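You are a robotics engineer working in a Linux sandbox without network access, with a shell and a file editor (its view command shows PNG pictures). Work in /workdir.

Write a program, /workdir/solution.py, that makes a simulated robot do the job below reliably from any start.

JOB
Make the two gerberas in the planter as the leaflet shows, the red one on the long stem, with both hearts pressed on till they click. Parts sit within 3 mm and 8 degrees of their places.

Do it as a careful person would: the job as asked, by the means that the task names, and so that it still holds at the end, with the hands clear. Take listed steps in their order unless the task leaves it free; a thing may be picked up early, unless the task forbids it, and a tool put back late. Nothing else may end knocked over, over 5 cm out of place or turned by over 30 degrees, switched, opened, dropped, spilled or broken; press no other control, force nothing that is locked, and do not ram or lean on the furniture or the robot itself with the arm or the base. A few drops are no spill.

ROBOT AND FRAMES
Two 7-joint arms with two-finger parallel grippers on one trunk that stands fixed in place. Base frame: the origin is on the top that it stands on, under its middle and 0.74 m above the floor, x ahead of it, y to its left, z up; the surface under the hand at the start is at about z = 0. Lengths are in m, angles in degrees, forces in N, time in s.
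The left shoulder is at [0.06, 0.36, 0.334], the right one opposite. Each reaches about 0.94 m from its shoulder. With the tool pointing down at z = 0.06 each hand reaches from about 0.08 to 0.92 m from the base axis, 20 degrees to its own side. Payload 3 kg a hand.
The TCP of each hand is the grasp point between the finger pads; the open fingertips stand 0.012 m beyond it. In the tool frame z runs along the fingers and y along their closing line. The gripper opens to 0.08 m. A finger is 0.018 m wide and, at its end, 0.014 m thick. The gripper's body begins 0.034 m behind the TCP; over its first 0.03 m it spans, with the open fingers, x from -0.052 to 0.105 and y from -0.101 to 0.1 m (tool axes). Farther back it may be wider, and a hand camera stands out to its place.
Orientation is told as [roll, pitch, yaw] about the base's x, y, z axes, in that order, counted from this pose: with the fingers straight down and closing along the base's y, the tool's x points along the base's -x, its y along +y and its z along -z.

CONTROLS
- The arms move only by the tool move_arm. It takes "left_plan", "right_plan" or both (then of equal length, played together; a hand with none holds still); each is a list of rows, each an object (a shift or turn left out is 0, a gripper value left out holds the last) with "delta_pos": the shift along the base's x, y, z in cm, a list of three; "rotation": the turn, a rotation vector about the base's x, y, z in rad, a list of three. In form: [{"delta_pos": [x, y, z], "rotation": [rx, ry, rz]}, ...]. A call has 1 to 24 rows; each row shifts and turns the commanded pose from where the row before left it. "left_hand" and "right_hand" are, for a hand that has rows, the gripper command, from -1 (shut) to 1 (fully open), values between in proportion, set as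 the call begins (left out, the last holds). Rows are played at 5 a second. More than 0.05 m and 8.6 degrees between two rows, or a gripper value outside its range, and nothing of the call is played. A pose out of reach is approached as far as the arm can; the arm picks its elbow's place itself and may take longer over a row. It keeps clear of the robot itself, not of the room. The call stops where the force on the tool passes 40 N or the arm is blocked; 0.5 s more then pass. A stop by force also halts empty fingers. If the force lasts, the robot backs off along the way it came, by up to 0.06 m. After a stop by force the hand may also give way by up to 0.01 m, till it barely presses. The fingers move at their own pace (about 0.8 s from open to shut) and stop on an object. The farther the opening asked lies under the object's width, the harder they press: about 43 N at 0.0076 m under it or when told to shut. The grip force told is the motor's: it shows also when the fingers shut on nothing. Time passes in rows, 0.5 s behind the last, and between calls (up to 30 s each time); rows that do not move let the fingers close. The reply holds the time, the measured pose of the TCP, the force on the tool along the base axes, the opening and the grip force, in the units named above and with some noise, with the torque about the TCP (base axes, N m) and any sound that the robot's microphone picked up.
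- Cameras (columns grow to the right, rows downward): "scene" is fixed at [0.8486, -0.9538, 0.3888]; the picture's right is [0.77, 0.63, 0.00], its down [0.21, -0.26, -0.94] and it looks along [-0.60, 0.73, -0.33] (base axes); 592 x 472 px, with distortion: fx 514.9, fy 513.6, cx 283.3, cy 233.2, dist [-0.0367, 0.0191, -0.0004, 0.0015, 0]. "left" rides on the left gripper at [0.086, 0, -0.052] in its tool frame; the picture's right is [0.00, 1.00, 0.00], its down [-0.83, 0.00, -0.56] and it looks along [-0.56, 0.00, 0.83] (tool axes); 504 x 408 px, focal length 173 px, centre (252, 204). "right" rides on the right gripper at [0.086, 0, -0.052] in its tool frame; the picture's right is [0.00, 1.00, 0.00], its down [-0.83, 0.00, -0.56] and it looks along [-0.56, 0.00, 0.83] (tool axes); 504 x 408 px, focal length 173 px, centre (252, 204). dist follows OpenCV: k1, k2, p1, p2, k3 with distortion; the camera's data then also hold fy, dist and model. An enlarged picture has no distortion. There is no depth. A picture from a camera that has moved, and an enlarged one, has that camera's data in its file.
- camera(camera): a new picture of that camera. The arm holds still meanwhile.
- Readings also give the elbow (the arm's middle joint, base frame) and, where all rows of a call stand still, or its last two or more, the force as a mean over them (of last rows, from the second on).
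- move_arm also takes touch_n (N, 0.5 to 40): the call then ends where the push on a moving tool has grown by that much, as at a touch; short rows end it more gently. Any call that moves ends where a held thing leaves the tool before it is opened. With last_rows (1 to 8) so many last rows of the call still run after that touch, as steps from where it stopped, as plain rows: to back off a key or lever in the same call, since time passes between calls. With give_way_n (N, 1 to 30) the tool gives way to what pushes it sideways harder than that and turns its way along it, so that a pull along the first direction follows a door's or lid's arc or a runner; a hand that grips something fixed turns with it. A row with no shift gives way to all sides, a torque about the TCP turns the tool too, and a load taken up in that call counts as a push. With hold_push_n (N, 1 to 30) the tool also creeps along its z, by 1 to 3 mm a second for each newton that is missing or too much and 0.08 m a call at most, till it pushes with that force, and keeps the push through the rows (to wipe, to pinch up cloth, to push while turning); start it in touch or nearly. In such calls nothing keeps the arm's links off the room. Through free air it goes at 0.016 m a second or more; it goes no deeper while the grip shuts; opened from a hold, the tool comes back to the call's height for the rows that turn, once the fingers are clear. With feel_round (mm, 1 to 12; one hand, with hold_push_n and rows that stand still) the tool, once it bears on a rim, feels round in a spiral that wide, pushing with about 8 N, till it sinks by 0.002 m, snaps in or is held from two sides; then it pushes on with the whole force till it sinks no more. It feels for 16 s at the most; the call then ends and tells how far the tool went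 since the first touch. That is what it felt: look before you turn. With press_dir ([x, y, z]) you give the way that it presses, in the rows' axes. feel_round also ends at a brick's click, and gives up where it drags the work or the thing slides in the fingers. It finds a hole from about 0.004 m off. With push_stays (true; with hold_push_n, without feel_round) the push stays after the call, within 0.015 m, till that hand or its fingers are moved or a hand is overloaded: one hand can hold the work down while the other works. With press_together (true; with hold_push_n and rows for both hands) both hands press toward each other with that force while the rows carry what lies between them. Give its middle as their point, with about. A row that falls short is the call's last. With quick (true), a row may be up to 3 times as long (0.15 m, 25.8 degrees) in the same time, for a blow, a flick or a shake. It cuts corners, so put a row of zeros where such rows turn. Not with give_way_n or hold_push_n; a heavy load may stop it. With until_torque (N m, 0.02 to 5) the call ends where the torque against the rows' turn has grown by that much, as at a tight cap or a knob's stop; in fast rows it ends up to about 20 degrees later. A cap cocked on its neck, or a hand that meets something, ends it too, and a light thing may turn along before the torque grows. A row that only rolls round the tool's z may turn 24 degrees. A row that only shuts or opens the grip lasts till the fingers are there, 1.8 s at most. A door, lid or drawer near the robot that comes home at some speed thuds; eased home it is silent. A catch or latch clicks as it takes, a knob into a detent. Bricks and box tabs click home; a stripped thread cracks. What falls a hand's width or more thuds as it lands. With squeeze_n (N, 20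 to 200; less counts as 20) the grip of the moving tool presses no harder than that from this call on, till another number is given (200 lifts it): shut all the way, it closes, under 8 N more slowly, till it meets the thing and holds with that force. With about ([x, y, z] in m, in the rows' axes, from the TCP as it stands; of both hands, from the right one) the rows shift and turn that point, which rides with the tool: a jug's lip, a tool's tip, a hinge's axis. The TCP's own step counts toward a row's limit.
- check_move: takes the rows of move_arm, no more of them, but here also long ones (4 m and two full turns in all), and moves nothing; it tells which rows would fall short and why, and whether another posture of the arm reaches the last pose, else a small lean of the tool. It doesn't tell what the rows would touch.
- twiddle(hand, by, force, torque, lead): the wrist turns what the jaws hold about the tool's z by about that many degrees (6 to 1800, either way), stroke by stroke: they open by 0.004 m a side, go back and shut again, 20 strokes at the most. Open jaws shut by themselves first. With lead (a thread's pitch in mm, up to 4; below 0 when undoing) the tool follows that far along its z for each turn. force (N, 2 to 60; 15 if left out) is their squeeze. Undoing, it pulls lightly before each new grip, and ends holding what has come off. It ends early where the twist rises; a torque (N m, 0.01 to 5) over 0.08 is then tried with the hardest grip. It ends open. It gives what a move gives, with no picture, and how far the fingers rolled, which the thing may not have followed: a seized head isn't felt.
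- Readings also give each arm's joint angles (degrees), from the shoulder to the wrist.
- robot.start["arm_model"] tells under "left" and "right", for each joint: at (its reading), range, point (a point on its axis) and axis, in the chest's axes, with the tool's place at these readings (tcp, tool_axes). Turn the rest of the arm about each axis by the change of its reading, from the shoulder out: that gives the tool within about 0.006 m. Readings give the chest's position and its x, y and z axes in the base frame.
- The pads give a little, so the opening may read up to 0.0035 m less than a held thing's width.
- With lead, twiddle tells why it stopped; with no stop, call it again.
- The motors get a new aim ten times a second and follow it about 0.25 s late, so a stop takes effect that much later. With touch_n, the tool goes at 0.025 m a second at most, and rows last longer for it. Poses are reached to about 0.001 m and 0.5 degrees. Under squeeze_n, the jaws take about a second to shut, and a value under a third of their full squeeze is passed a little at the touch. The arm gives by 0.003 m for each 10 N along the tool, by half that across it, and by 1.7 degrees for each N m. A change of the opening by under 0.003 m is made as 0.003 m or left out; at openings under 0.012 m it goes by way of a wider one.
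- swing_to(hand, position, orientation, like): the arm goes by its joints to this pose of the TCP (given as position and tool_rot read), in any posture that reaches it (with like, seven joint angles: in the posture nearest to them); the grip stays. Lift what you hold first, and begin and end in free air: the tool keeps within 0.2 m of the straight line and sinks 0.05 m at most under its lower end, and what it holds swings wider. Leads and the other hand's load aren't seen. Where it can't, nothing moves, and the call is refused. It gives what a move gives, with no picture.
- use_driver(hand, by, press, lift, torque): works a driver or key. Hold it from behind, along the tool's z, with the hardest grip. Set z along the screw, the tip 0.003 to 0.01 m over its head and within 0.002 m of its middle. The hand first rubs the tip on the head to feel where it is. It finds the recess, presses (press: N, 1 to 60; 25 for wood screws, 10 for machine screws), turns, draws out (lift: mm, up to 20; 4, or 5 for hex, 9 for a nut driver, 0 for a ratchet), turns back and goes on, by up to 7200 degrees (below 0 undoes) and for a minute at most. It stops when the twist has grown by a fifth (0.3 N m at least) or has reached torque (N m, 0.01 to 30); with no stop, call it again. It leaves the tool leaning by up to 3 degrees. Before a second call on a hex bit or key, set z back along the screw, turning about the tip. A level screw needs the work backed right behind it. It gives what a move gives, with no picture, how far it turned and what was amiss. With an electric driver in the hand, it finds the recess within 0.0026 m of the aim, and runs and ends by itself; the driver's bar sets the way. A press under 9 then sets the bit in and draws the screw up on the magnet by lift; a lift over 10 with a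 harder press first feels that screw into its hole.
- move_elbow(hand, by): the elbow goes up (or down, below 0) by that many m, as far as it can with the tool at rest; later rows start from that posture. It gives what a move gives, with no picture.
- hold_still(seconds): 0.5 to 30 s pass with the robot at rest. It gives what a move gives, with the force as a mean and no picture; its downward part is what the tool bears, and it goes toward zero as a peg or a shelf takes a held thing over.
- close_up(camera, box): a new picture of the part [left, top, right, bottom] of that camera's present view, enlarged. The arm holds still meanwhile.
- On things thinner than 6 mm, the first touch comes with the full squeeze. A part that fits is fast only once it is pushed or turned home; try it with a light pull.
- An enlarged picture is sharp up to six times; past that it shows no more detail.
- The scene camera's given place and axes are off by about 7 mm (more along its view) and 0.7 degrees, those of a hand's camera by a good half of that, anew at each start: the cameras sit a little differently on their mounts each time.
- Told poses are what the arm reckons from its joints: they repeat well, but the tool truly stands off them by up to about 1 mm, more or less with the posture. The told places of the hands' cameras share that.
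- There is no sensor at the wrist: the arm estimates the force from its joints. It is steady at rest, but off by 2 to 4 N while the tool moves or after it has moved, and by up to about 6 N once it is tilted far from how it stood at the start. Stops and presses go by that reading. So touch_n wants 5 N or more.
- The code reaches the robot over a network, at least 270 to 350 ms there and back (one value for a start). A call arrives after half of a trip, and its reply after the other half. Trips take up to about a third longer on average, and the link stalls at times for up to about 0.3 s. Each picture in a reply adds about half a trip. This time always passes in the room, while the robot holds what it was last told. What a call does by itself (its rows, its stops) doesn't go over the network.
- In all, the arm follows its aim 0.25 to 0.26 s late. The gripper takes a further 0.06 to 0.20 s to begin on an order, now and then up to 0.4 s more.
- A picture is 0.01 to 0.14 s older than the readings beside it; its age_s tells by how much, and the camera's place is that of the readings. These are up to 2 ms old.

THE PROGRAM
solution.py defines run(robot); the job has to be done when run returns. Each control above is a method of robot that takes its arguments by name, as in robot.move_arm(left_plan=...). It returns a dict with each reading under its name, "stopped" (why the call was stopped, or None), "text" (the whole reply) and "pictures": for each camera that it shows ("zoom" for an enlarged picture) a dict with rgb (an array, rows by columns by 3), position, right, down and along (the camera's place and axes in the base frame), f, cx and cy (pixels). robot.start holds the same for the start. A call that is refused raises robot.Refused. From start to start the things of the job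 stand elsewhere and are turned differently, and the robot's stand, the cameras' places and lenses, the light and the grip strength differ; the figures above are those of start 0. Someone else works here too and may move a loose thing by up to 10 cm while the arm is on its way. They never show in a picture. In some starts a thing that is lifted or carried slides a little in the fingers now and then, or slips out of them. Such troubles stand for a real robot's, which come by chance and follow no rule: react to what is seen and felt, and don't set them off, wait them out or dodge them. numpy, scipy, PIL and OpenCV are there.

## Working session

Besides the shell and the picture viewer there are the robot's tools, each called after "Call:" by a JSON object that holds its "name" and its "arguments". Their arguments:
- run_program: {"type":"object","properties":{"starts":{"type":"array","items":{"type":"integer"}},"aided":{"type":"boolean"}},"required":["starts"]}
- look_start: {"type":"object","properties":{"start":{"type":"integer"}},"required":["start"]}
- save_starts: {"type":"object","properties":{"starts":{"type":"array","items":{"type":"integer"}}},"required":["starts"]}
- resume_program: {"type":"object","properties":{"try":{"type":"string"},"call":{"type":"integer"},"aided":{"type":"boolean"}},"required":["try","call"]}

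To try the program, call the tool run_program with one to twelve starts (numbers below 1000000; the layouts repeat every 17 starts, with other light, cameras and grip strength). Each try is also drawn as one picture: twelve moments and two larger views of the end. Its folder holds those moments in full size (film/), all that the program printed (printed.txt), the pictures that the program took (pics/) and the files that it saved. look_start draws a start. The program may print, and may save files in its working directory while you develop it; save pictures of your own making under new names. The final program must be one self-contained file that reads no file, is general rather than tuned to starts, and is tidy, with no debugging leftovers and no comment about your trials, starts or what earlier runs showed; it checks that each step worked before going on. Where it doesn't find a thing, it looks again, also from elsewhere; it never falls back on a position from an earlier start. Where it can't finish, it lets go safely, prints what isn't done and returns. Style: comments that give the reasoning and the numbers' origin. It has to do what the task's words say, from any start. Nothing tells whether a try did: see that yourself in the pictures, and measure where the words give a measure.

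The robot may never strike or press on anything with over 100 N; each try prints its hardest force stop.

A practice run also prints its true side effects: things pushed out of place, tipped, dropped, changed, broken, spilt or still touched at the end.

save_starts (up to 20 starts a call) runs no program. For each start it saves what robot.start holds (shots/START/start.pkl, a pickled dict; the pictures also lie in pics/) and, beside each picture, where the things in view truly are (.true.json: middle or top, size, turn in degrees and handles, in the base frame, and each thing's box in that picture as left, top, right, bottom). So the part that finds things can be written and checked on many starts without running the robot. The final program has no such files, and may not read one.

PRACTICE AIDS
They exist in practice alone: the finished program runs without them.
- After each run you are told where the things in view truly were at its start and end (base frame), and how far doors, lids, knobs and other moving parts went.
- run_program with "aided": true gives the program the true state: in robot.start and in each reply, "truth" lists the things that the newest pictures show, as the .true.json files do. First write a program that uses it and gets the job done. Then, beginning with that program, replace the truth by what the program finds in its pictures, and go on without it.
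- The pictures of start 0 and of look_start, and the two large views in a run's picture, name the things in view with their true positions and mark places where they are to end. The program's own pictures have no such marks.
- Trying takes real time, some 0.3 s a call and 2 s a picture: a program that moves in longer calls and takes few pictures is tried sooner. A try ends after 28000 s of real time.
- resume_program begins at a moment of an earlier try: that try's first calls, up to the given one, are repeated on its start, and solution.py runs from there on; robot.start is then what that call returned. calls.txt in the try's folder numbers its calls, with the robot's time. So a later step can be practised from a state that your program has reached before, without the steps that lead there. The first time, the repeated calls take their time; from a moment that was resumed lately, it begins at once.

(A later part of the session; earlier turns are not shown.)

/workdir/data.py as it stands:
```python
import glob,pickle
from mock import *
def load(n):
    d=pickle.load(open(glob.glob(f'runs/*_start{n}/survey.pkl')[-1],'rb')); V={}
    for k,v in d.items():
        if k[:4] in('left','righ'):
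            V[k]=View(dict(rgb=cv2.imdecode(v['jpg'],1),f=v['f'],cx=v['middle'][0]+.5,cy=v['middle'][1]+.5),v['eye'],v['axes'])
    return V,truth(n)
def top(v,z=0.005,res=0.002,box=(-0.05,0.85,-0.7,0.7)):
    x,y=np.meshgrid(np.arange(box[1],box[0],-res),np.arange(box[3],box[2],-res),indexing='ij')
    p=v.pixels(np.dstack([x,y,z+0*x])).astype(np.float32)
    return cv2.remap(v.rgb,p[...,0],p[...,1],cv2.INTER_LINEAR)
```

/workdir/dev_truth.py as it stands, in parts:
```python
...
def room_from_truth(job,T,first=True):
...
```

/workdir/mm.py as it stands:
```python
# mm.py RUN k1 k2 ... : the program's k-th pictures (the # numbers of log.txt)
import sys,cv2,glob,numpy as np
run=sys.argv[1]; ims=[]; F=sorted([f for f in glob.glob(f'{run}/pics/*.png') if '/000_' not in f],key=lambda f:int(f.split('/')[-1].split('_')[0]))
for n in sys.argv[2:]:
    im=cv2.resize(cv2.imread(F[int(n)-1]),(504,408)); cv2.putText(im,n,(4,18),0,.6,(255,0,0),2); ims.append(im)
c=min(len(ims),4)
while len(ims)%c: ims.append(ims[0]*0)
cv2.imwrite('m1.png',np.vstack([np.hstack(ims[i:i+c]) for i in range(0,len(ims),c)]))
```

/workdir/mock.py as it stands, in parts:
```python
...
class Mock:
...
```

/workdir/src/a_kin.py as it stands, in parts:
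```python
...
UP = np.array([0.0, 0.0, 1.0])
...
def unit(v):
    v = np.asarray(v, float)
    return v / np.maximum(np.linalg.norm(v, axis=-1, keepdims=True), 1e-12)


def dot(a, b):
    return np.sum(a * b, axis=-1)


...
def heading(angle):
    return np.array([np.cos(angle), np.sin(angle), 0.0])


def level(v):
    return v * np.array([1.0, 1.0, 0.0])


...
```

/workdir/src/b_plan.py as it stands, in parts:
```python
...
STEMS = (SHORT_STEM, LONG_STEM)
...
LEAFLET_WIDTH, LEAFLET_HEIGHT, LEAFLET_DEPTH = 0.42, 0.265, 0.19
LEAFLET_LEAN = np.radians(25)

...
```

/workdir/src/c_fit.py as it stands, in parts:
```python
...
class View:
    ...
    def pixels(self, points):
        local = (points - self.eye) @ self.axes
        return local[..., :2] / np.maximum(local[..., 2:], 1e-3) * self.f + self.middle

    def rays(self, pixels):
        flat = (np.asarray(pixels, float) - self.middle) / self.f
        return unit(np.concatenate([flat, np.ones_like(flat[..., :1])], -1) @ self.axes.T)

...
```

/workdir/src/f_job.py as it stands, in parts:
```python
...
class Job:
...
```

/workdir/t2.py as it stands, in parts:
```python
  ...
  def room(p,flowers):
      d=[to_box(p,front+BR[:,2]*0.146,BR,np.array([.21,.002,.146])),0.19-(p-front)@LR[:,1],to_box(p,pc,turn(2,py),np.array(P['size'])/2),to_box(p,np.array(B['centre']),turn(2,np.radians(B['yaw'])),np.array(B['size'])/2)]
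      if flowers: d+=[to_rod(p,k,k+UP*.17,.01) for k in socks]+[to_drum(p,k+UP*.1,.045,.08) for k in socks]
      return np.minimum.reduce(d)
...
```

Call:
{"name": "run_program", "arguments": {"starts": [51], "aided": true}}

```text
start 51: the program ran to its end; ended at 628 s after 440 calls; force stops 0; side effects: gb red heart is still touched; picture: runs/016_start51/film.png
truly, at the start (base frame, m): stick planter middle [0.245, -0.263, 0.026], turned 68.0 degrees; long green stem middle [0.341, -0.1, 0.083], turned 53.0 degrees; green sepal ring middle [0.082, -0.2, 0.006], turned 174.0 degrees; large red petal ring middle [0.246, -0.012, 0.006], turned 173.0 degrees; small red petal ring middle [0.345, -0.389, 0.006], turned -42.0 degrees; short green stem middle [0.421, -0.161, 0.066], turned 53.0 degrees; green sepal ring middle [0.535, -0.541, 0.006], turned 144.0 degrees; large yellow petal ring middle [0.505, -0.276, 0.006], turned 121.0 degrees; small yellow petal ring middle [0.098, 0.068, 0.006], turned 41.0 degrees; brown flower heart middle [0.249, 0.127, 0.007], turned 31.0 degrees; brown flower heart middle [0.577, -0.195, 0.007], turned -92.0 degrees; leaflet middle [0.616, -0.026, 0.133], turned -45.0 degrees; stem block middle [0.381, -0.131, 0.015], turned -37.0 degrees
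truly, at the end (base frame, m): stick planter middle [0.245, -0.263, 0.026], turned 68.0 degrees; long green stem middle [0.267, -0.209, 0.103], turned 58.0 degrees; green sepal ring middle [0.223, -0.318, 0.116], turned -55.0 degrees; large red petal ring middle [0.267, -0.209, 0.162], turned 174.0 degrees; small red petal ring middle [0.267, -0.209, 0.173], turned -47.0 degrees; short green stem middle [0.223, -0.318, 0.086], turned -152.0 degrees; green sepal ring middle [0.267, -0.209, 0.151], turned -167.0 degrees; large yellow petal ring middle [0.224, -0.319, 0.127], turned 171.0 degrees; small yellow petal ring middle [0.224, -0.318, 0.138], turned 21.0 degrees; brown flower heart middle [0.225, -0.317, 0.249], turned 46.0 degrees; brown flower heart middle [0.224, -0.319, 0.151], turned 53.0 degrees; stem block middle [0.381, -0.13, 0.015], turned -37.0 degrees
.0001, 0.334], 'chest axes': [[1.0, 0.0, 0.0002], [0.0, 1.0, -0.0002], [-0.0002, 0.0002, 1.0]], 'heard': 'snap', 'truth': [{'name': 'stick planter', 'centre': [0.245, -0.263, 0.026], 'size': [0.214, 0.074, 0.052], 'yaw': 68.0, 'tilt': 0, 'foot_top_z': [0.0, 0.052]}, {'name': 'long green stem', 'centre': [0.267, -0.209, 0.103], 'size': [0.017, 0.017, 0.166], 'yaw': 58.0, 'tilt': 0, 'foot_top_z': [0.02, 0.186]}, {'name': 'green sepal ring', 'centre': [0.224, -0.32, 0.115], 'size': [0.053, 0.051, 0.011], 'yaw': -55.0, 'tilt': 2, 'foot_top_z': [0.108, 0.122]}, {'name': 'large red petal ring', 'centre': [0.267, -0.209, 0.162], 'size': [0.091, 0.087, 0.011], 'yaw': 174.0, 'tilt': 0, 'foot_top_z': [0.156, 0.167]}, {'name': 'small red petal ring', 'centre': [0.267, -0.209, 0.173], 'size': [0.065, 0.061, 0.011], 'yaw': -47.0, 'tilt': 0, 'foot_top_z': [0.167, 0.178]}, {'name': 'short green stem', 'centre': [0.224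, -0.318, 0.085], 'size': [0.017, 0.017, 0.131], 'yaw': -152.0, 'tilt': 2, 'foot_top_z': [0.019, 0.151]}, {'name': 'green sepal ring', 'centre': [0.267, -0.209, 0.151], 'size': [0.053, 0.051, 0.011], 'yaw': -167.0, 'tilt': 0, 'foot_top_z': [0.145, 0.156]}, {'name': 'large yellow petal ring', 'centre': [0.224, -0.32, 0.126], 'size': [0.091, 0.087, 0.011], 'yaw': 171.0, 'tilt': 2, 'foot_top_z': [0.118, 0.134]}, {'name': 'small yellow petal ring', 'centre': [0.224, -0.32, 0.137], 'size': [0.065, 0.061, 0.011], 'yaw': 21.0, 'tilt': 2, 'foot_top_z': [0.13, 0.144]}, {'name': 'brown flower heart', 'centre': [0.249, 0.127, 0.007], 'size': [0.028, 0.028, 0.014], 'yaw': 31.0, 'tilt': 0, 'foot_top_z': [0.0, 0.015]}, {'name': 'brown flower heart', 'centre': [0.225, -0.32, 0.15], 'size': [0.028, 0.028, 0.014], 'yaw': 53.0, 'tilt': 0, 'foot_top_z': [0.143, 0.157]}, {'name': 'stem block', 'centre': [0.381, -0.13, 0.015], 'size': [0.17, 0.06, 0.03], 'yaw': -37.0, 'tilt': 0, 'foot_top_z': [0.0, 0.03]}], 'pictures': {}}
the left hand did not get there: None
the left camera doesn't show what it should
the left camera doesn't show what it should
the left camera doesn't show what it should
the left camera doesn't show what it should
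the left camera doesn't show what it should
the left camera doesn't show what it should
the left camera doesn't show what it should
the left camera doesn't show what it should
the left camera doesn't show what it should
GAVE UP the heart could not be fitted
left mount [-5.3  0.5 -1.4] [ 0.5  -0.01 -0.07]
right mount [-1.5  0.1  4.7] [0.26 0.28 0.11]
```

```bash
cd /workdir && cut -c1-130 runs/016_start51/printed.txt | head -30; grep -n "REFUSED\|heard\|out of reach\|force on" runs/016_start51/log.txt | cut -c1-300; echo; awk '$1>=335 && $1<=400' runs/016_start51/log.txt | cut -c1-200
```

```text
SLIDE [0.06 0.05 0.04] [0.  0.2 0. ]
LEFT short stem 0.3
SLIDE [-0.17 -0.05  0.09] [-0.1 -0.1  0. ]
LEFT long stem 0.5
SLIDE [ 0.04 -0.03  0.  ] [-0. -0.  0.]
LEFT sepal ring -1.3
SLIDE [-0.    0.02 -0.  ] [ 0. -0. -0.]
LEFT sepal ring -0.9
SLIDE [ 0.06  0.01 -0.  ] [ 0. -0. -0.]
LEFT large yellow ring -0.8
SLIDE [0.03 0.01 0.  ] [ 0. -0.  0.]
LEFT large red ring -1.1
the small yellow ring is not between the fingers as it should be
the small yellow ring is no longer where it was
SLIDE [0.04 0.03 0.01] [ 0. -0. -0.]
LEFT small yellow ring -1.0
SLIDE [ 0.06 -0.    0.01] [0. 0. 0.]
LEFT small red ring -0.8
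SLIDE [ 0.3  0.4 -0. ] [ 0.  0. -0.]
LEFT heart 0.0
HEART left 4.338956404214417e-05 {'stopped': None, 'text': "clock: 559.1\nleft_position: [0.2255, -0.3203, 0.1568]\nleft_tool_rot:
the left hand did not get there: None
the left camera doesn't show what it should
the left camera doesn't show what it should
the left camera doesn't show what it should
the left camera doesn't show what it should
the left camera doesn't show what it should
the left camera doesn't show what it should
the left camera doesn't show what it should
the left camera doesn't show what it should
40:REFUSED swing_to it found no way there; nothing moved left [ 0.227 -0.321  0.205] [76. 34. -0. 89.  0. 57. 46.]
202:REFUSED swing_to it found no way there; nothing moved left [ 0.209 -0.329  0.259] [ 77.  32.   0.  84.  -0.  64. -62.]
371:369 666s move_arm left push<place<fit t=559.1 [0.2255,-0.3203,0.1568] [0.4,0.0,-154.9] F[0.4,0.9,19.0] w=0.027 q=[40,49,47,88,-40,60,-57]  {'heard': 'snap'}

335 596s move_arm left go<place<fit t=507.2 [0.2683,-0.2095,0.2214] [0.0,14.3,25.1] F[2.4,0.0,-1.4] w=0.0171 q=[19,26,51,114,-7,49,97]  
336 597s close_up left look_at<seen_in_hand<place #92  
337 599s move_arm left go<settle<place t=508.8 [0.2676,-0.2099,0.2078] [0.1,14.3,25.0] F[1.4,-0.1,-0.2] w=0.0171 q=[20,27,50,114,-8,48,98]  
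338 600s move_arm left go<settle<place t=509.8 [0.269,-0.2091,0.2092] [0.0,14.3,25.0] F[1.9,0.0,-0.6] w=0.0171 q=[20,27,50,114,-8,48,97]  
339 602s move_arm left go<settle<place t=510.9 [0.2681,-0.2097,0.2091] [0.0,14.3,25.0] F[1.7,1.0,-0.3] w=0.0171 q=[20,27,50,114,-8,48,97]  
340 607s move_arm left push<place<fit t=514.1 [0.2682,-0.2093,0.1859] [0.0,14.3,25.0] F[1.5,1.3,-2.2] w=0.0171 q=[21,30,49,115,-11,45,99]  
341 609s move_arm left grip<place<fit t=515.4 [0.268,-0.2094,0.186] [0.0,14.3,25.0] F[1.4,1.4,-2.2] w=0.031 q=[21,30,49,115,-11,45,99]  
342 610s move_arm left go<rise<place t=517.0 [0.268,-0.2094,0.2759] [0.0,14.3,25.1] F[0.8,-0.6,-0.7] w=0.031 q=[16,21,55,111,-3,55,96]  
343 613s move_arm left grip<pick<take t=519.2 [0.2679,-0.2096,0.2756] [0.0,14.3,25.0] F[0.8,-0.6,-0.6] w=0.0421 q=[16,21,54,111,-3,55,96]  
344 614s swing_to left swing<follow<travel t=521.6 [0.448,-0.1941,0.1335] [12.0,17.2,54.2] F[2.8,1.2,-1.6] w=0.0421 q=[43,40,9,90,16,59,94] dq=0.2  
345 616s swing_to left swing<follow<travel t=524.0 [0.5763,-0.1949,0.1143] [0.1,0.0,60.0] F[1.5,-1.0,-0.6] w=0.0421 q=[69,59,-34,68,33,62,93] dq=2.2  
346 617s move_arm left go<approach<pick t=525.0 [0.5782,-0.1953,0.1143] [0.0,0.0,60.1] F[0.7,-0.1,-1.3] w=0.0421 q=[68,59,-34,68,33,62,93]  
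347 617s check_move left can_go<approach<pick  
348 619s camera left look<_notice<confirm #93  
349 620s close_up left look_at<measure<pick #94  
350 622s move_arm left go<pick<take t=530.2 [0.5781,-0.1945,0.0399] [0.0,0.0,60.1] F[1.0,0.4,-0.3] w=0.0421 q=[66,66,-31,65,34,57,93]  
351 624s move_arm left go<pick<take t=532.0 [0.5783,-0.1956,0.0185] [0.0,0.0,60.1] F[0.8,0.1,-0.5] w=0.0421 q=[65,69,-30,63,34,56,93]  
352 624s move_arm left go<settle<pick t=533.0 [0.5792,-0.1954,0.0142] [0.0,0.0,60.1] F[1.2,0.3,-0.6] w=0.0421 q=[65,69,-30,63,34,56,93]  
353 626s move_arm left go<settle<pick t=534.1 [0.5787,-0.1957,0.0144] [0.0,0.0,60.1] F[1.6,0.2,-1.0] w=0.0421 q=[65,69,-30,63,34,56,93]  
354 627s close_up left look_at<seen_in_hand<pick #95  
355 629s move_arm left grip<pick<take t=536.8 [0.5787,-0.1957,0.0143] [0.0,0.0,60.1] F[1.6,0.2,-1.0] w=0.027 q=[65,69,-30,63,34,56,93]  
356 630s close_up left look_at<seen_in_hand<pick #96  
357 633s move_arm left go<pick<take t=539.0 [0.5781,-0.1952,0.1154] [0.1,0.0,60.0] F[1.5,2.5,-0.8] w=0.027 q=[68,59,-34,68,32,63,93]  
358 635s swing_to right swing<follow<rest t=540.6 [0.4109,-0.2982,0.7668] [-0.2,0.1,9.8] F[1.3,0.4,-0.8] w=0.0315 q=[8,-9,2,57,0,131,0] dq=2.2  
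359 639s swing_to left swing<follow<travel t=543.7 [0.4171,-0.2751,0.1712] [-1.8,3.0,-44.8] F[2.2,-0.4,-0.9] w=0.027 q=[71,44,-16,77,15,63,8] dq=1.2  
360 644s swing_to left swing<follow<travel t=546.8 [0.2255,-0.3175,0.2565] [-0.3,0.0,-154.6] F[1.9,0.0,-0.4] w=0.027 q=[77,30,-1,87,0,63,-79] dq=0.6  
361 645s move_arm left go<approach<place t=547.8 [0.2255,-0.3173,0.2561] [0.4,0.0,-155.4] F[1.6,1.4,1.1] w=0.027 q=[77,30,0,88,0,62,-79]  
362 646s check_move left can_go<approach<place  
363 647s camera left look<_notice<place #97  
364 648s close_up left look_at<measure<place #98  
365 652s move_arm left go<place<fit t=551.9 [0.2259,-0.3182,0.1816] [0.1,0.0,-154.9] F[2.3,-0.3,0.7] w=0.027 q=[42,45,44,89,-34,61,-60]  
366 653s close_up left look_at<seen_in_hand<place #99  
367 655s move_arm left go<settle<place t=553.8 [0.2257,-0.3181,0.1691] [0.0,0.0,-154.9] F[2.0,-0.1,-1.0] w=0.027 q=[39,48,48,89,-39,61,-58]  
368 660s move_arm left push<place<fit t=555.9 [0.2264,-0.3181,0.1583] [0.0,0.0,-154.9] F[-0.1,0.6,0.9] w=0.027 q=[39,49,48,89,-40,60,-57]  
369 666s move_arm left push<place<fit t=559.1 [0.2255,-0.3203,0.1568] [0.4,0.0,-154.9] F[0.4,0.9,19.0] w=0.027 q=[40,49,47,88,-40,60,-57]  {'heard': 'snap'}
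370 668s move_arm left go<rise<place t=560.1 [0.2254,-0.3203,0.1568] [0.4,0.0,-154.9] F[0.6,0.8,17.3] w=0.027 q=[40,49,47,88,-40,60,-57]  
371 672s move_arm left grip<place<fit t=562.2 [0.2251,-0.3198,0.1571] [0.0,0.1,-154.9] F[1.0,-0.1,-1.4] w=0.04 q=[40,49,47,88,-40,60,-57]  
372 674s move_arm left go<rise<place t=563.7 [0.2263,-0.3178,0.2362] [0.0,0.1,-155.0] F[0.9,-1.6,-1.8] w=0.04 q=[38,43,51,86,-35,67,-60]  
373 675s move_arm left go<rise<back_off t=565.1 [0.2262,-0.318,0.2966] [0.1,0.1,-154.9] F[1.4,-0.1,0.1] w=0.04 q=[38,40,53,82,-32,74,-62]  
374 676s move_arm left grip<pick<take t=567.2 [0.226,-0.318,0.2962] [0.0,0.1,-154.9] F[1.4,-0.1,0.0] w=0.043 q=[38,40,53,82,-32,74,-62]  
375 678s swing_to left swing<follow<travel t=569.1 [0.3077,-0.1978,0.2683] [1.1,7.9,-111.9] F[2.0,-0.8,1.1] w=0.043 q=[44,18,26,105,-16,65,-35] dq=0.3  
376 679s swing_to left swing<follow<travel t=570.9 [0.3945,-0.0381,0.2998] [-0.1,-0.1,-58.1] F[2.3,0.0,-2.0] w=0.043 q=[44,-3,6,127,0,56,-8] dq=6.3  
377 681s swing_to left swing<follow<travel t=572.9 [0.2612,0.1052,0.1131] [0.1,14.3,-60.1] F[2.0,-0.7,0.3] w=0.043 q=[20,-4,33,160,1,38,-8] dq=0.2  
378 681s move_arm left go<approach<pick t=573.9 [0.2613,0.1049,0.1132] [0.1,14.4,-60.1] F[2.1,-0.6,0.4] w=0.043 q=[20,-4,33,160,1,38,-8]  
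379 682s check_move left can_go<approach<pick  
380 683s camera left look<_notice<confirm #100  
381 684s close_up left look_at<measure<pick #101  
382 684s check_move left can_go<measure<pick  
383 687s move_arm left go<measure<pick t=578.9 [0.2721,0.0875,0.0564] [0.1,14.5,-60.2] F[0.0,1.0,-1.3] w=0.043 q=[21,12,29,155,-17,30,5]  
384 688s close_up left look_at<measure<pick #102  
385 689s move_arm left go<pick<take t=582.0 [0.2535,0.1213,0.0413] [0.1,14.4,-59.7] F[1.3,0.1,0.7] w=0.043 q=[20,11,26,161,-20,24,7]  
386 691s move_arm left go<pick<take t=583.8 [0.2499,0.126,0.0199] [0.0,14.1,-59.7] F[2.1,0.5,-0.3] w=0.043 q=[24,16,21,161,-28,20,12]  
387 692s move_arm left go<settle<pick t=584.8 [0.2498,0.1267,0.0172] [0.0,14.0,-59.7] F[1.9,-0.1,0.8] w=0.043 q=[24,17,20,161,-29,20,13]  
388 693s close_up left look_at<seen_in_hand<pick #103  
389 695s move_arm left grip<pick<take t=587.3 [0.2498,0.1267,0.0172] [0.0,14.0,-59.7] F[1.9,-0.1,0.9] w=0.0268 q=[24,17,20,161,-29,20,13]  
390 696s close_up left look_at<seen_in_hand<pick #104  
391 699s move_arm left go<pick<take t=589.5 [0.2625,0.1052,0.1137] [0.0,14.0,-59.7] F[1.3,0.3,-0.4] w=0.0268 q=[18,-5,35,160,2,38,-8]  
392 703s swing_to left swing<follow<travel t=592.1 [0.2917,-0.1571,0.2287] [-5.3,13.0,-53.1] F[2.2,1.1,-1.9] w=0.0268 q=[44,17,22,111,2,64,12] dq=0.8  
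393 707s swing_to left swing<follow<travel t=594.5 [0.225,-0.3162,0.3192] [-0.2,13.9,-45.1] F[1.1,-1.4,0.0] w=0.0268 q=[69,38,8,63,2,91,31] dq=1.4  
394 708s swing_to left swing<follow<travel t=595.7 [0.225,-0.3168,0.2585] [-0.3,13.9,-45.1] F[2.5,1.0,1.1] w=0.0268 q=[69,39,8,70,2,83,30] dq=0.6  
395 710s move_arm left go<approach<place t=597.0 [0.2251,-0.3166,0.2597] [0.4,14.2,-44.9] F[1.9,1.0,0.5] w=0.0268 q=[69,40,8,69,2,84,30]  
396 710s check_move left can_go<approach<place  
397 712s camera left look<_notice<place #105  
398 713s close_up left look_at<measure<place #106  
399 715s swing_to left swing<follow<travel t=599.6 [0.225,-0.3168,0.2586] [-0.3,13.9,-45.1] F[1.3,2.1,-0.2] w=0.0268 q=[69,39,8,70,2,83,30] dq=0.5  
400 716s move_arm left go<approach<place t=600.6 [0.225,-0.3168,0.2595] [0.4,14.2,-44.9] F[1.3,1.7,-0.5] w=0.0268 q=[69,40,8,69,2,84,30]  
```

```bash
cd /workdir && awk '$1>=250 && $1<=296' runs/016_start51/log.txt | cut -c1-170
```

```text
250 466s swing_to left swing<follow<rest t=392.4 [0.1819,0.0252,0.7675] [-0.2,-0.3,-70.1] F[0.9,-0.2,-0.1] w=0.0315 q=[66,-9,3,58,1,131,-1] dq=4.0  
251 467s swing_to right swing<follow<travel t=394.5 [0.5363,-0.1596,0.5566] [-0.2,0.1,22.6] F[-0.7,1.7,-0.6] w=0.0315 q=[24,-6,-1,92,0,94,0] dq=0.4  
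252 469s swing_to right swing<follow<travel t=396.5 [0.5312,-0.1401,0.2997] [-0.3,-0.1,24.6] F[-0.8,1.6,0.9] w=0.0315 q=[24,-3,1,127,0,56,1] dq=0.7  
253 471s swing_to right swing<follow<travel t=398.8 [0.3677,-0.0049,0.1425] [9.8,3.3,104.7] F[0.8,-0.5,-0.5] w=0.0315 q=[15,11,33,136,-5,44,-52] dq=1.3  
254 472s swing_to right swing<follow<travel t=401.0 [0.1328,0.0712,0.1127] [0.0,-20.1,-175.1] F[1.3,0.2,-1.6] w=0.0315 q=[3,27,68,145,-12,34,-104] dq=1.3  
255 473s move_arm right go<approach<pick t=402.1 [0.1328,0.0713,0.114] [0.0,-20.0,-175.0] F[1.5,0.3,-0.9] w=0.0315 q=[3,27,68,145,-12,34,-104]  
256 473s check_move right can_go<approach<pick  
257 474s camera right look<_notice<confirm #71  
258 475s close_up right look_at<measure<pick #72  
259 478s move_arm right go<pick<take t=407.4 [0.1067,0.0682,0.0421] [0.0,-20.0,-175.0] F[1.2,-1.2,-0.4] w=0.0315 q=[20,34,50,144,-21,23,-98]  
260 479s move_arm right go<pick<take t=409.1 [0.1002,0.0677,0.0227] [0.1,-20.0,-175.0] F[1.4,-0.3,0.9] w=0.0315 q=[25,37,46,144,-23,20,-96]  
261 480s move_arm right go<settle<pick t=410.1 [0.0975,0.0682,0.0196] [0.0,-20.0,-175.0] F[1.4,0.1,0.9] w=0.0315 q=[26,37,45,144,-23,20,-96]  
262 481s move_arm right go<settle<pick t=411.1 [0.0978,0.068,0.0191] [0.0,-20.0,-175.0] F[1.3,0.0,1.4] w=0.0315 q=[26,37,45,144,-23,20,-96]  
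263 482s close_up right look_at<seen_in_hand<pick #73  
264 482s move_arm right grip<pick<take t=412.8 [0.0979,0.0679,0.0192] [0.0,-20.0,-175.0] F[1.0,0.0,1.3] w=0.0315 q=[26,37,45,144,-23,20,-96]  
265 483s move_arm right go<rise<back_off t=414.0 [0.098,0.0679,0.0786] [0.0,-19.8,-175.1] F[0.3,-1.6,-0.6] w=0.0315 q=[13,30,60,146,-17,27,-98]  
266 486s move_arm right grip<pick<take t=416.1 [0.0978,0.068,0.0784] [0.0,-20.0,-175.0] F[0.3,-1.5,-0.3] w=0.0315 q=[13,30,60,146,-17,27,-98]  
267 487s swing_to right swing<follow<travel t=417.6 [0.1321,0.0709,0.1132] [0.0,-20.0,-175.0] F[1.2,-1.3,-0.6] w=0.0315 q=[3,27,68,145,-12,34,-104] dq=1.5  
268 487s move_arm right go<approach<pick t=418.7 [0.132,0.0709,0.1131] [0.0,-20.0,-175.0] F[1.1,-1.4,-0.7] w=0.0315 q=[3,27,68,145,-12,34,-104]  
269 488s check_move right can_go<approach<pick  
270 489s camera right look<_notice<confirm #74  
271 489s move_arm right go<rise<back_off t=420.7 [0.1328,0.0707,0.1727] [0.0,-19.8,-175.0] F[0.5,1.1,0.0] w=0.0315 q=[-15,22,88,145,-6,42,-106]  
272 491s move_arm left grip<pick<take t=422.4 [0.1818,0.0252,0.7674] [-0.2,-0.1,-70.1] F[1.3,-0.8,-0.1] w=0.0315 q=[66,-9,3,57,1,131,-1]  
273 493s swing_to right swing<follow<rest t=424.9 [0.5314,-0.0922,0.3926] [11.4,6.1,85.7] F[0.7,1.3,0.8] w=0.0315 q=[-12,7,43,101,-3,87,-53] dq=0.7  
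274 495s swing_to right swing<follow<rest t=427.3 [0.411,-0.4219,0.7673] [0.0,0.0,-10.2] F[0.6,1.5,-0.6] w=0.0315 q=[-11,-9,1,57,0,131,0] dq=0.9  
275 497s swing_to left swing<follow<travel t=429.4 [0.223,-0.1016,0.5647] [-5.0,4.7,-60.1] F[2.2,-1.4,0.4] w=0.0315 q=[63,-8,5,92,6,99,8] dq=6.3  
276 499s swing_to left swing<follow<travel t=431.4 [0.2195,-0.0924,0.3171] [-6.4,10.8,-44.6] F[1.8,-0.7,-0.3] w=0.0315 q=[66,-6,1,127,11,67,18] dq=6.2  
277 500s swing_to left swing<follow<travel t=433.4 [0.1757,0.0563,0.1153] [0.1,14.3,-25.0] F[3.3,0.6,-1.3] w=0.0315 q=[71,-5,-4,162,16,35,28] dq=5.6  
278 501s move_arm left go<approach<pick t=434.5 [0.1758,0.056,0.1154] [0.2,14.3,-25.1] F[3.4,0.6,-1.2] w=0.0315 q=[70,-5,-4,162,16,35,28]  
279 502s check_move left can_go<approach<pick  
280 503s camera left look<_notice<confirm #75  
281 504s close_up left look_at<measure<pick #76  
282 504s check_move left can_go<measure<pick  
283 507s move_arm left go<measure<pick t=439.5 [0.1942,0.0486,0.0587] [0.2,14.3,-25.1] F[1.6,-0.1,-1.0] w=0.0315 q=[69,9,-3,158,22,26,20]  
284 508s close_up left look_at<measure<pick #77  
285 510s move_arm left go<pick<take t=442.5 [0.1599,0.0645,0.0434] [-0.1,14.4,-24.9] F[-0.5,0.1,-0.2] w=0.0315 q=[74,10,-2,162,31,21,17]  
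286 511s move_arm left go<pick<take t=444.2 [0.1537,0.066,0.0227] [-0.1,14.5,-24.9] F[1.7,0.3,0.0] w=0.0315 q=[73,14,2,161,37,18,13]  
287 512s move_arm left go<settle<pick t=445.3 [0.1535,0.0674,0.0186] [-0.1,14.5,-24.9] F[1.6,-0.4,-1.0] w=0.0315 q=[72,15,2,161,38,17,12]  
288 513s close_up left look_at<seen_in_hand<pick #78  
289 514s move_arm left grip<pick<take t=447.1 [0.1534,0.0674,0.0186] [-0.1,14.5,-24.9] F[1.6,-0.5,-1.0] w=0.0173 q=[72,15,2,161,38,17,12]  
290 515s close_up left look_at<seen_in_hand<pick #79  
291 518s move_arm left go<pick<take t=449.3 [0.1771,0.0561,0.1159] [-0.1,14.5,-24.9] F[1.1,-0.5,-0.4] w=0.0173 q=[72,-5,-5,162,16,35,27]  
292 520s swing_to right swing<follow<rest t=450.8 [0.4164,-0.359,0.7671] [-0.1,0.1,-0.2] F[1.1,1.4,-0.7] w=0.0315 q=[-7,-9,6,57,1,131,-1] dq=6.8  
293 523s swing_to left swing<follow<travel t=453.0 [0.3943,-0.0381,0.2999] [-0.3,0.0,-22.4] F[-0.5,-0.7,0.4] w=0.0173 q=[60,-3,-10,127,0,56,28] dq=10.3  
294 526s swing_to left swing<follow<travel t=455.1 [0.3435,-0.2108,0.2984] [2.8,5.7,-34.0] F[1.6,0.6,0.8] w=0.0173 q=[65,21,-2,94,1,72,29] dq=0.6  
295 528s swing_to left swing<follow<travel t=457.1 [0.2385,-0.3297,0.2605] [0.0,14.3,-45.2] F[0.2,0.3,-0.8] w=0.0173 q=[69,44,8,62,2,87,30] dq=0.5  
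296 530s move_arm left go<approach<place t=458.1 [0.2382,-0.3297,0.2597] [0.1,14.8,-44.6] F[0.1,0.5,-0.8] w=0.0173 q=[69,45,8,61,2,88,30]  
```

```bash
cd /workdir && python3 mm.py runs/016_start51 71 72 73 74 94 95 96 98 99 92 90 103
```

```text
(no output)
```

View /workdir/m1.png

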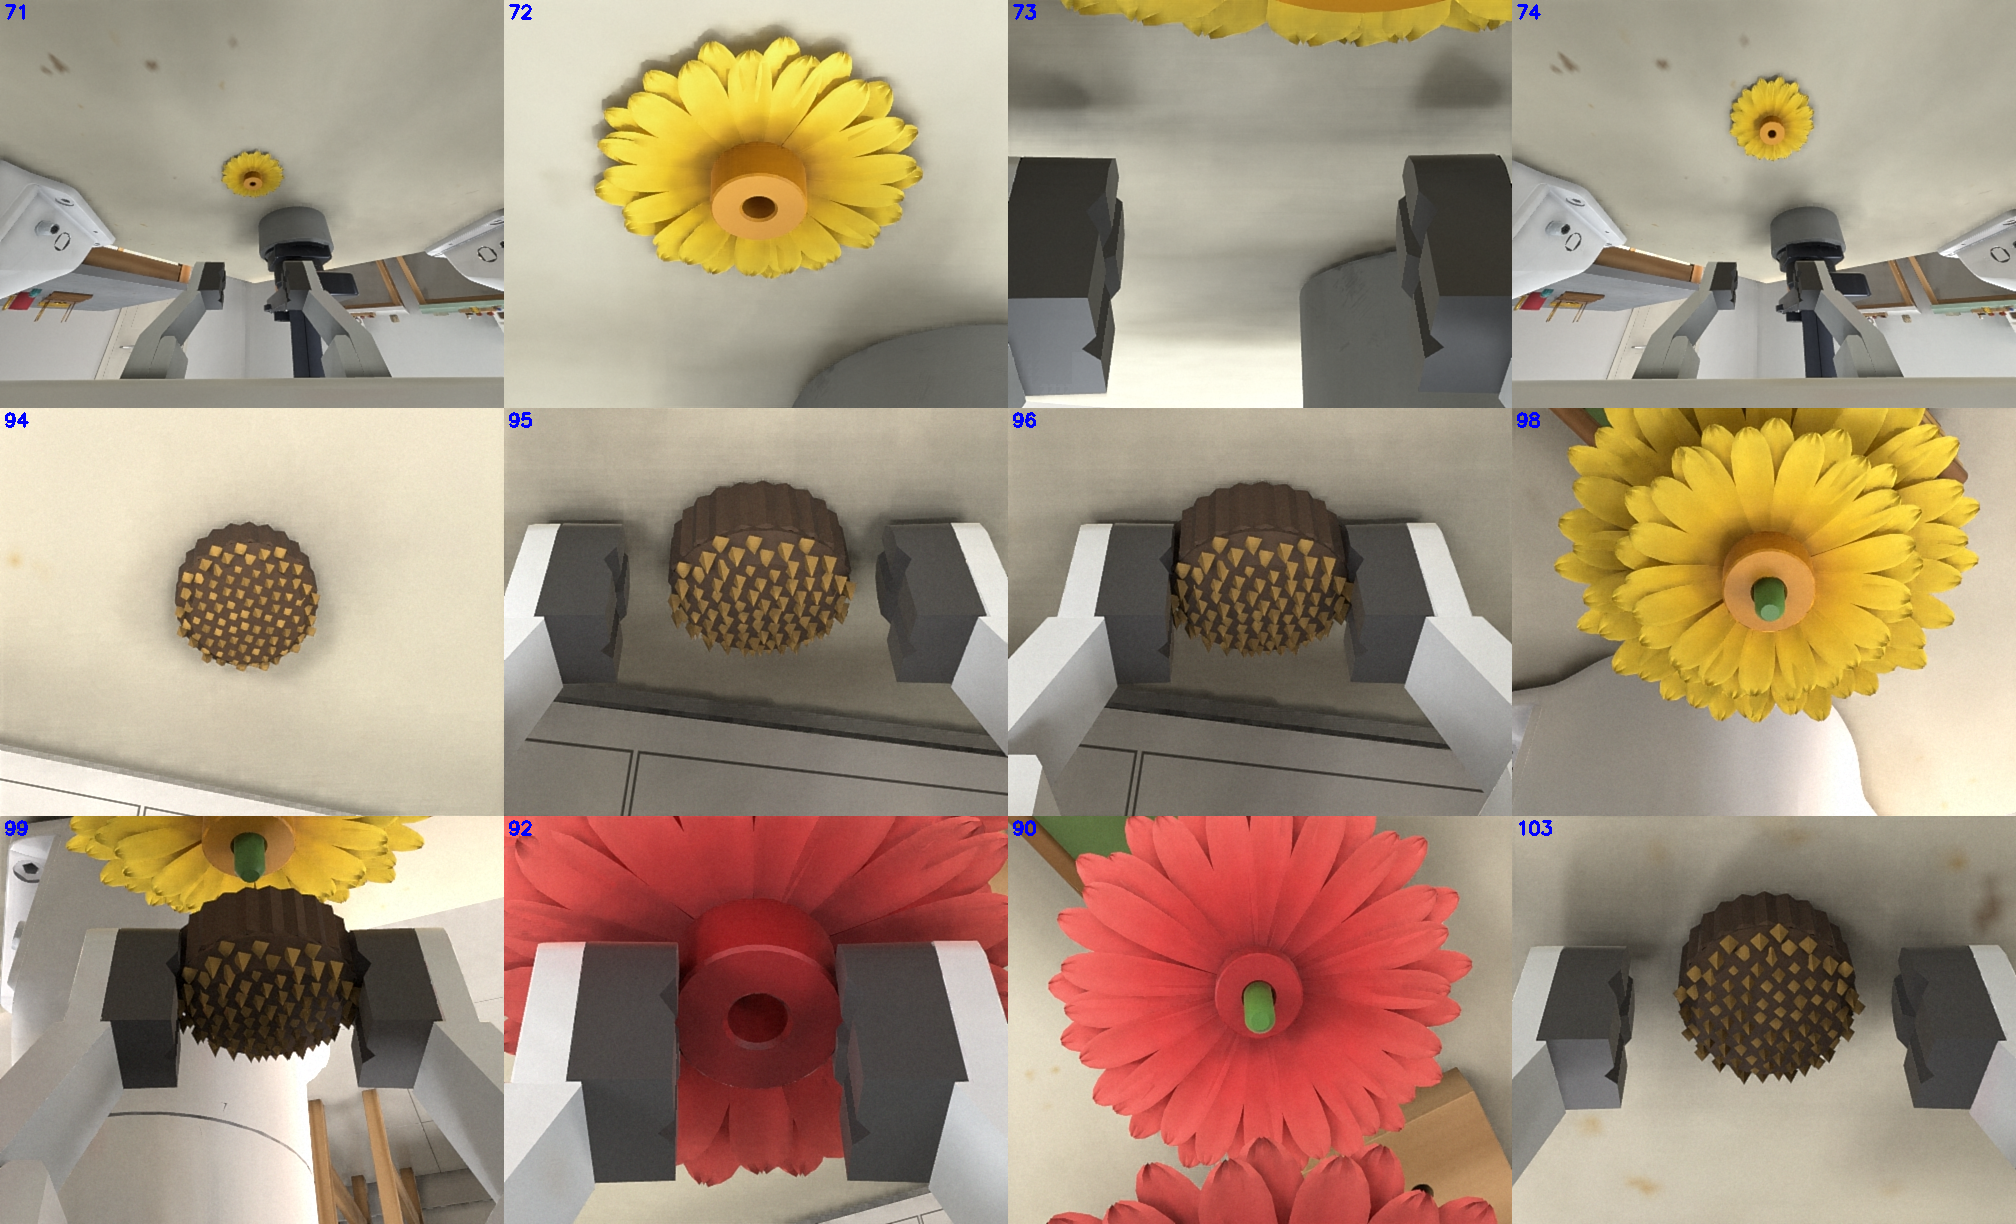

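```bash
cd /workdir && cat > s1.py <<'EOF'
from data import *
import itertools
sift=cv2.SIFT_create(3000)
def feats(v):
    g=cv2.cvtColor(v.rgb,cv2.COLOR_RGB2GRAY); k=1
    if v.size[0]<1000: g=cv2.resize(g,None,fx=2,fy=2,interpolation=cv2.INTER_CUBIC); k=2
    kp,d=sift.detectAndCompute(g,None); p=(np.array([a.pt for a in kp])+.5)/k-.5
    return v.rays(p),d
def stereo(a,b,fa,fb):
    (ra,da),(rb,db)=fa,fb; base=b.eye-a.eye
    n=unit(np.cross(ra,base)); near=(abs(n@rb.T)<0.025).astype(np.uint8)
    M=[m[0] for m in cv2.BFMatcher().knnMatch(da,db,2,mask=near) if len(m)==2 and m[0].distance<.7*m[1].distance]
    if not M: return np.zeros((0,3))
    A=ra[[m.queryIdx for m in M]]; B=rb[[m.trainIdx for m in M]]; c=dot(A,B)
    s=(A@base-c*(B@base))/np.maximum(1-c*c,1e-6); t=s*c-B@base
    return ((a.eye+A*s[:,None]+b.eye+B*t[:,None])/2)[(s>0)&(t>0)&(c<.995)]
for n in range(34,51):
    V,T=load(n); m=Mock(n%17); job=Job(m); room_from_truth(job,T); mid,back,_=job.room.leaflet
    F={k:feats(v) for k,v in V.items()}; out=[]
    for a,b in [('left0','left1'),('left1','left2'),('right0','right1'),('right1','right2'),('left2','right2'),('left1','right1'),('left3','right3'),('left2','left3'),('right2','right3')]:
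        P=stereo(V[a],V[b],F[a],F[b]); P=P[(P[:,2]>.02)&(P[:,2]<.28)&(np.linalg.norm(P,axis=1)<1.2)]
        p=P-mid; d=p[:,2]*np.sin(LEAFLET_LEAN)-p@back*np.cos(LEAFLET_LEAN); on=(abs(d)<.03)&(abs(p@np.cross(UP,back))<.24)
        out.append(f'{on.sum():3d}/{len(P):3d} {1000*np.median(d[on]) if on.any() else 0:3.0f}')
    print(n,' | '.join(out))
EOF
time python3 s1.py
```

```text
34 192/215 -21 |  95/133 -21 | 193/240 -15 | 131/164 -18 |  23/ 40 -14 |  46/ 52 -24 |  49/ 95  -9 |   0/  0   0 | 160/193 -16
35 175/193 -19 | 134/138 -18 | 272/322 -15 | 195/213 -13 |  25/ 38  -9 |  16/ 18 -17 |  41/ 68  -9 |   0/  0   0 | 194/218 -17
36 235/277  -9 | 137/206  -6 | 301/326 -15 | 215/246 -17 |  54/ 69 -13 |  50/ 75  -9 |  37/ 50 -10 | 190/218  -4 |  48/ 53  -5
37 318/351 -16 | 132/160 -18 | 161/182 -10 | 120/138 -13 |  40/ 49 -10 |  46/ 64 -14 |  51/ 81 -11 |   0/  0   0 | 254/286  -5
38 190/244  -6 | 172/225  -8 | 209/295 -21 |  93/159 -19 |  39/ 59 -21 |  44/ 63 -14 |  39/ 58 -18 | 224/243 -16 |  21/ 21  -8
39 320/345 -17 | 223/247 -17 |  76/103 -12 |  82/102 -12 |  30/ 43   5 |  23/ 69  -3 |  40/ 91   6 |  22/ 25  13 | 175/209  -2
40 180/197 -15 | 115/118  -9 |  91/112  -9 |  78/ 85 -18 | 102/128 -11 |  13/ 16  -4 | 146/171  -6 | 344/398   3 | 206/264 -20
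41 242/263  -7 | 131/146  -7 |  87/131  -9 |  89/110 -13 |  16/ 40   8 |  45/ 51 -13 |  47/109   2 |  68/ 72   5 |  59/ 76   1
42 278/299  -6 | 152/176 -10 | 129/157  -5 | 106/120  -6 |  21/ 34 -15 | 108/153 -16 |  68/ 93 -20 | 261/280 -25 | 154/192 -10
43 282/300 -17 | 181/204 -19 |  21/ 28  -8 |  35/ 35  -8 |  25/ 40 -10 |  18/ 43  -6 |  42/ 55 -21 | 189/199 -16 | 270/297  -6
44 275/288  -7 | 164/175  -3 |  91/111 -10 |  84/ 88  -4 |  59/ 85   4 |  56/ 62  -5 |  37/ 57 -19 |  28/ 76 -26 | 229/265   6
45 176/182  -9 | 134/156  -6 |  76/ 97 -11 |  94/108 -16 |  27/ 79   9 |  21/ 51   5 |  80/131  -4 |   0/  0   0 | 217/254  -6
46 102/137   1 |  85/105  -4 | 352/378 -16 | 196/212 -15 |  38/ 56 -14 |  33/ 43 -14 |  47/ 62 -16 | 124/132  -8 |  55/ 67  -8
47 394/431  -7 | 211/234  -0 | 114/144 -14 |  99/113 -18 |  62/ 75  -5 |  38/ 52 -11 |  62/ 91 -10 |   4/184 -24 | 165/219 -16
48 260/287 -16 | 156/169 -12 |  36/ 45 -11 |  65/ 69 -15 |  27/ 38  -4 |  16/ 26 -12 |  31/ 46  -2 |   0/  0   0 | 140/254 -25
49 320/367 -17 | 157/176 -21 | 121/135  -7 |  71/ 88  -9 |  86/113 -15 |  12/ 22 -15 |  66/103  -6 | 212/302   8 | 229/269  -8
50 196/218 -12 | 164/189 -10 | 198/216 -17 | 133/152 -23 |  44/ 64 -16 |  30/ 41 -19 |  32/ 61  -8 | 234/324 -18 |  15/ 23   2
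real	1m4.284s
user	1m0.419s
sys	0m15.797s
```

```bash
cd /workdir && python3 - <<'EOF'
src=open('s1.py').read().split('for n in range')[0]; exec(src)
A=[]; ims=[]
for n in range(34,51):
    V,T=load(n); t=[t for t in T if t['name']=='leaflet'][0]; m=Mock(n%17); job=Job(m); room_from_truth(job,T); mid,back,_=job.room.leaflet
    ks=['left0','left1','right0','right1']; F={k:feats(V[k]) for k in ks}; side=np.cross(UP,back)
    for a,b in (ks[:2],ks[2:]):
        P=stereo(V[a],V[b],F[a],F[b])-mid; Q=np.c_[P@back,P@side,P[:,2]]
        d=Q[:,2]*np.sin(LEAFLET_LEAN)-Q[:,0]*np.cos(LEAFLET_LEAN); A.append(Q[(abs(d+.012)<.025)&(abs(Q[:,1])<.23)&(Q[:,2]>.01)&(Q[:,2]<.28)])
    if n in(40,37,47,36):
        v=V['left3' if n in(40,36) else 'right3']
        s,u=np.meshgrid(np.arange(.32,-.03,-.001),np.arange(.25,-.25,-.001),indexing='ij')
        W=mid+.013*back+s[...,None]*(UP*np.cos(LEAFLET_LEAN)+back*np.sin(LEAFLET_LEAN))+u[...,None]*side
        p=v.pixels(W).astype(np.float32); ims.append(cv2.remap(v.rgb,p[...,0],p[...,1],1))
A=np.vstack(A); print(t['size'],len(A),np.polyfit(A[:,2],A[:,0],1),np.degrees(np.arctan(np.polyfit(A[:,2],A[:,0],1)[0])),np.percentile(A[:,1],[.5,2,50,98,99.5]),np.percentile(A[:,2],[.5,99.5]))
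cv2.imwrite('m1.png',np.hstack(ims)[...,::-1])
EOF
```

```text
[0.42, 0.193, 0.265] 6769 [ 0.56655149 -0.00133271] 29.533786868926192 [-0.20236875 -0.191637    0.01864868  0.19565051  0.20350801] [0.01733329 0.26526606]
```

View /workdir/m1.png

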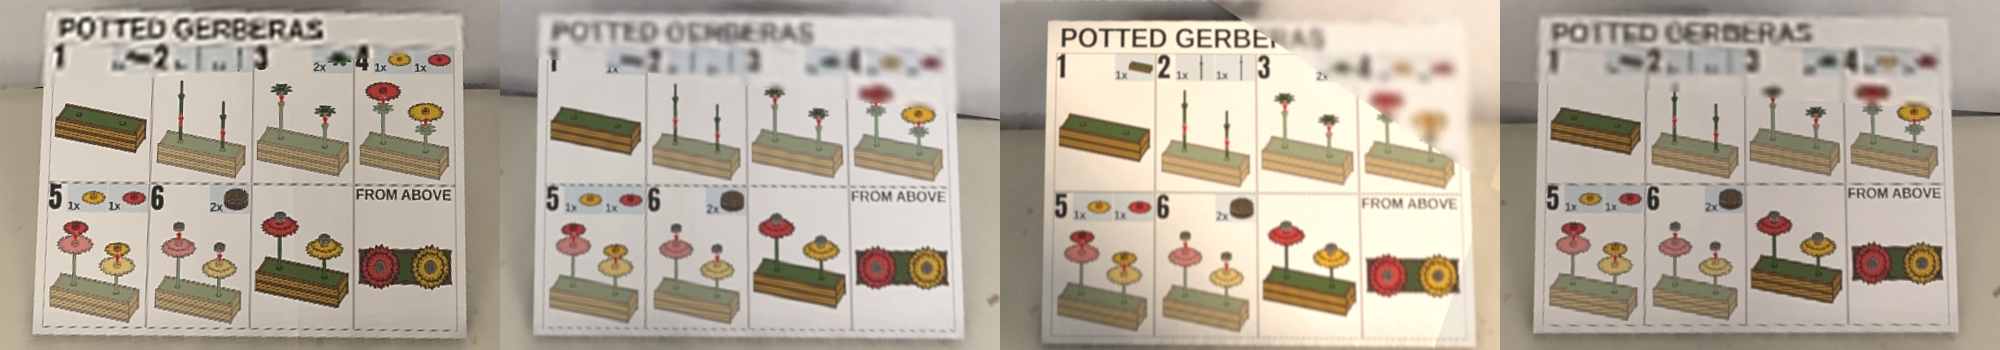

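```bash
cd /workdir && sed -i 's/LEAFLET_LEAN = np.radians(25)/LEAFLET_LEAN = np.radians(30)/' src/b_plan.py && cat > s2.py <<'EOF'
from data import *
import collections
S=collections.defaultdict(list)
for n in range(34,51):
    V,T=load(n); m=Mock(n%17); job=Job(m); room_from_truth(job,T); room=job.room; mid,back,_=room.leaflet
    for k in('left3','right3'):
        v=V[k]; G=np.mgrid[0.1:0.7:0.01,-0.5:0.5:0.01,0:1].reshape(3,-1).T; G=G[(G-mid)@back<0]
        def col(P):
            p=np.round(v.pixels(P)).astype(int); ok=((p>=0)&(p<v.size)).all(1); return np.log(v.rgb[p[ok,1],p[ok,0]]+10.)
        tab=np.median(col(G),0)
        def add(name,P):
            c=col(P)-tab
            if len(c)>.9*len(P): S[name].append(np.median(np.c_[c[:,0]-c[:,1],c[:,1]-c[:,2],c.max(1)],0))
        disc=lambda p,r0,r1:np.array([p+r*heading(a) for r in np.linspace(r0,r1,5) for a in np.arange(0,6.28,.2)])
        for p in room.parts:
            if p.kind not in STEMS: add(p.kind.name,disc(p.point-.004*UP,.3*p.kind.radius,.65*p.kind.radius)); add('round',disc(level(p.point),p.kind.radius+.012,p.kind.radius+.02))
        add('felt',disc(room.planter[0],0,.02)); add('block',disc(room.block[0],0,.02))
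for k,a in S.items():
    a=np.array(a); print(f'{k:18s}',len(a),*[np.percentile(a[:,i],[0,5,50,95,100]).round(2) for i in range(3)])
EOF
python3 s2.py
```

```text
sepal ring         68 [-0.35 -0.34 -0.31 -0.23 -0.11] [0.06 0.12 0.22 0.28 0.31] [-0.77 -0.73 -0.57 -0.37 -0.21]
round              271 [-0.07 -0.03 -0.01  0.    0.03] [-0.03 -0.02 -0.    0.01  0.05] [-0.2  -0.09  0.03  0.16  0.41]
large red ring     34 [0.93 0.95 1.   1.06 1.07] [-0.11 -0.11 -0.1  -0.08 -0.07] [-0.08 -0.04 -0.01  0.14  0.19]
small red ring     34 [0.83 0.85 0.95 1.01 1.02] [-0.13 -0.12 -0.11 -0.08 -0.06] [-0.21 -0.16  0.01  0.12  0.21]
large yellow ring  34 [0.04 0.11 0.18 0.19 0.21] [0.86 0.93 1.13 1.25 1.29] [-0.01  0.01  0.12  0.25  0.34]
small yellow ring  34 [0.16 0.16 0.19 0.21 0.21] [1.01 1.07 1.15 1.25 1.29] [-0.04 -0.02  0.08  0.15  0.18]
heart              68 [-0.02  0.08  0.17  0.19  0.22] [-0.01  0.11  0.22  0.28  0.29] [-0.92 -0.89 -0.69 -0.45  0.06]
felt               34 [-0.24 -0.23 -0.22 -0.21 -0.21] [0.33 0.34 0.36 0.38 0.4 ] [-0.54 -0.53 -0.46 -0.31 -0.21]
block              34 [0.08 0.16 0.17 0.19 0.2 ] [0.16 0.17 0.2  0.23 0.23] [-0.31 -0.28 -0.15 -0.09 -0.07]
```

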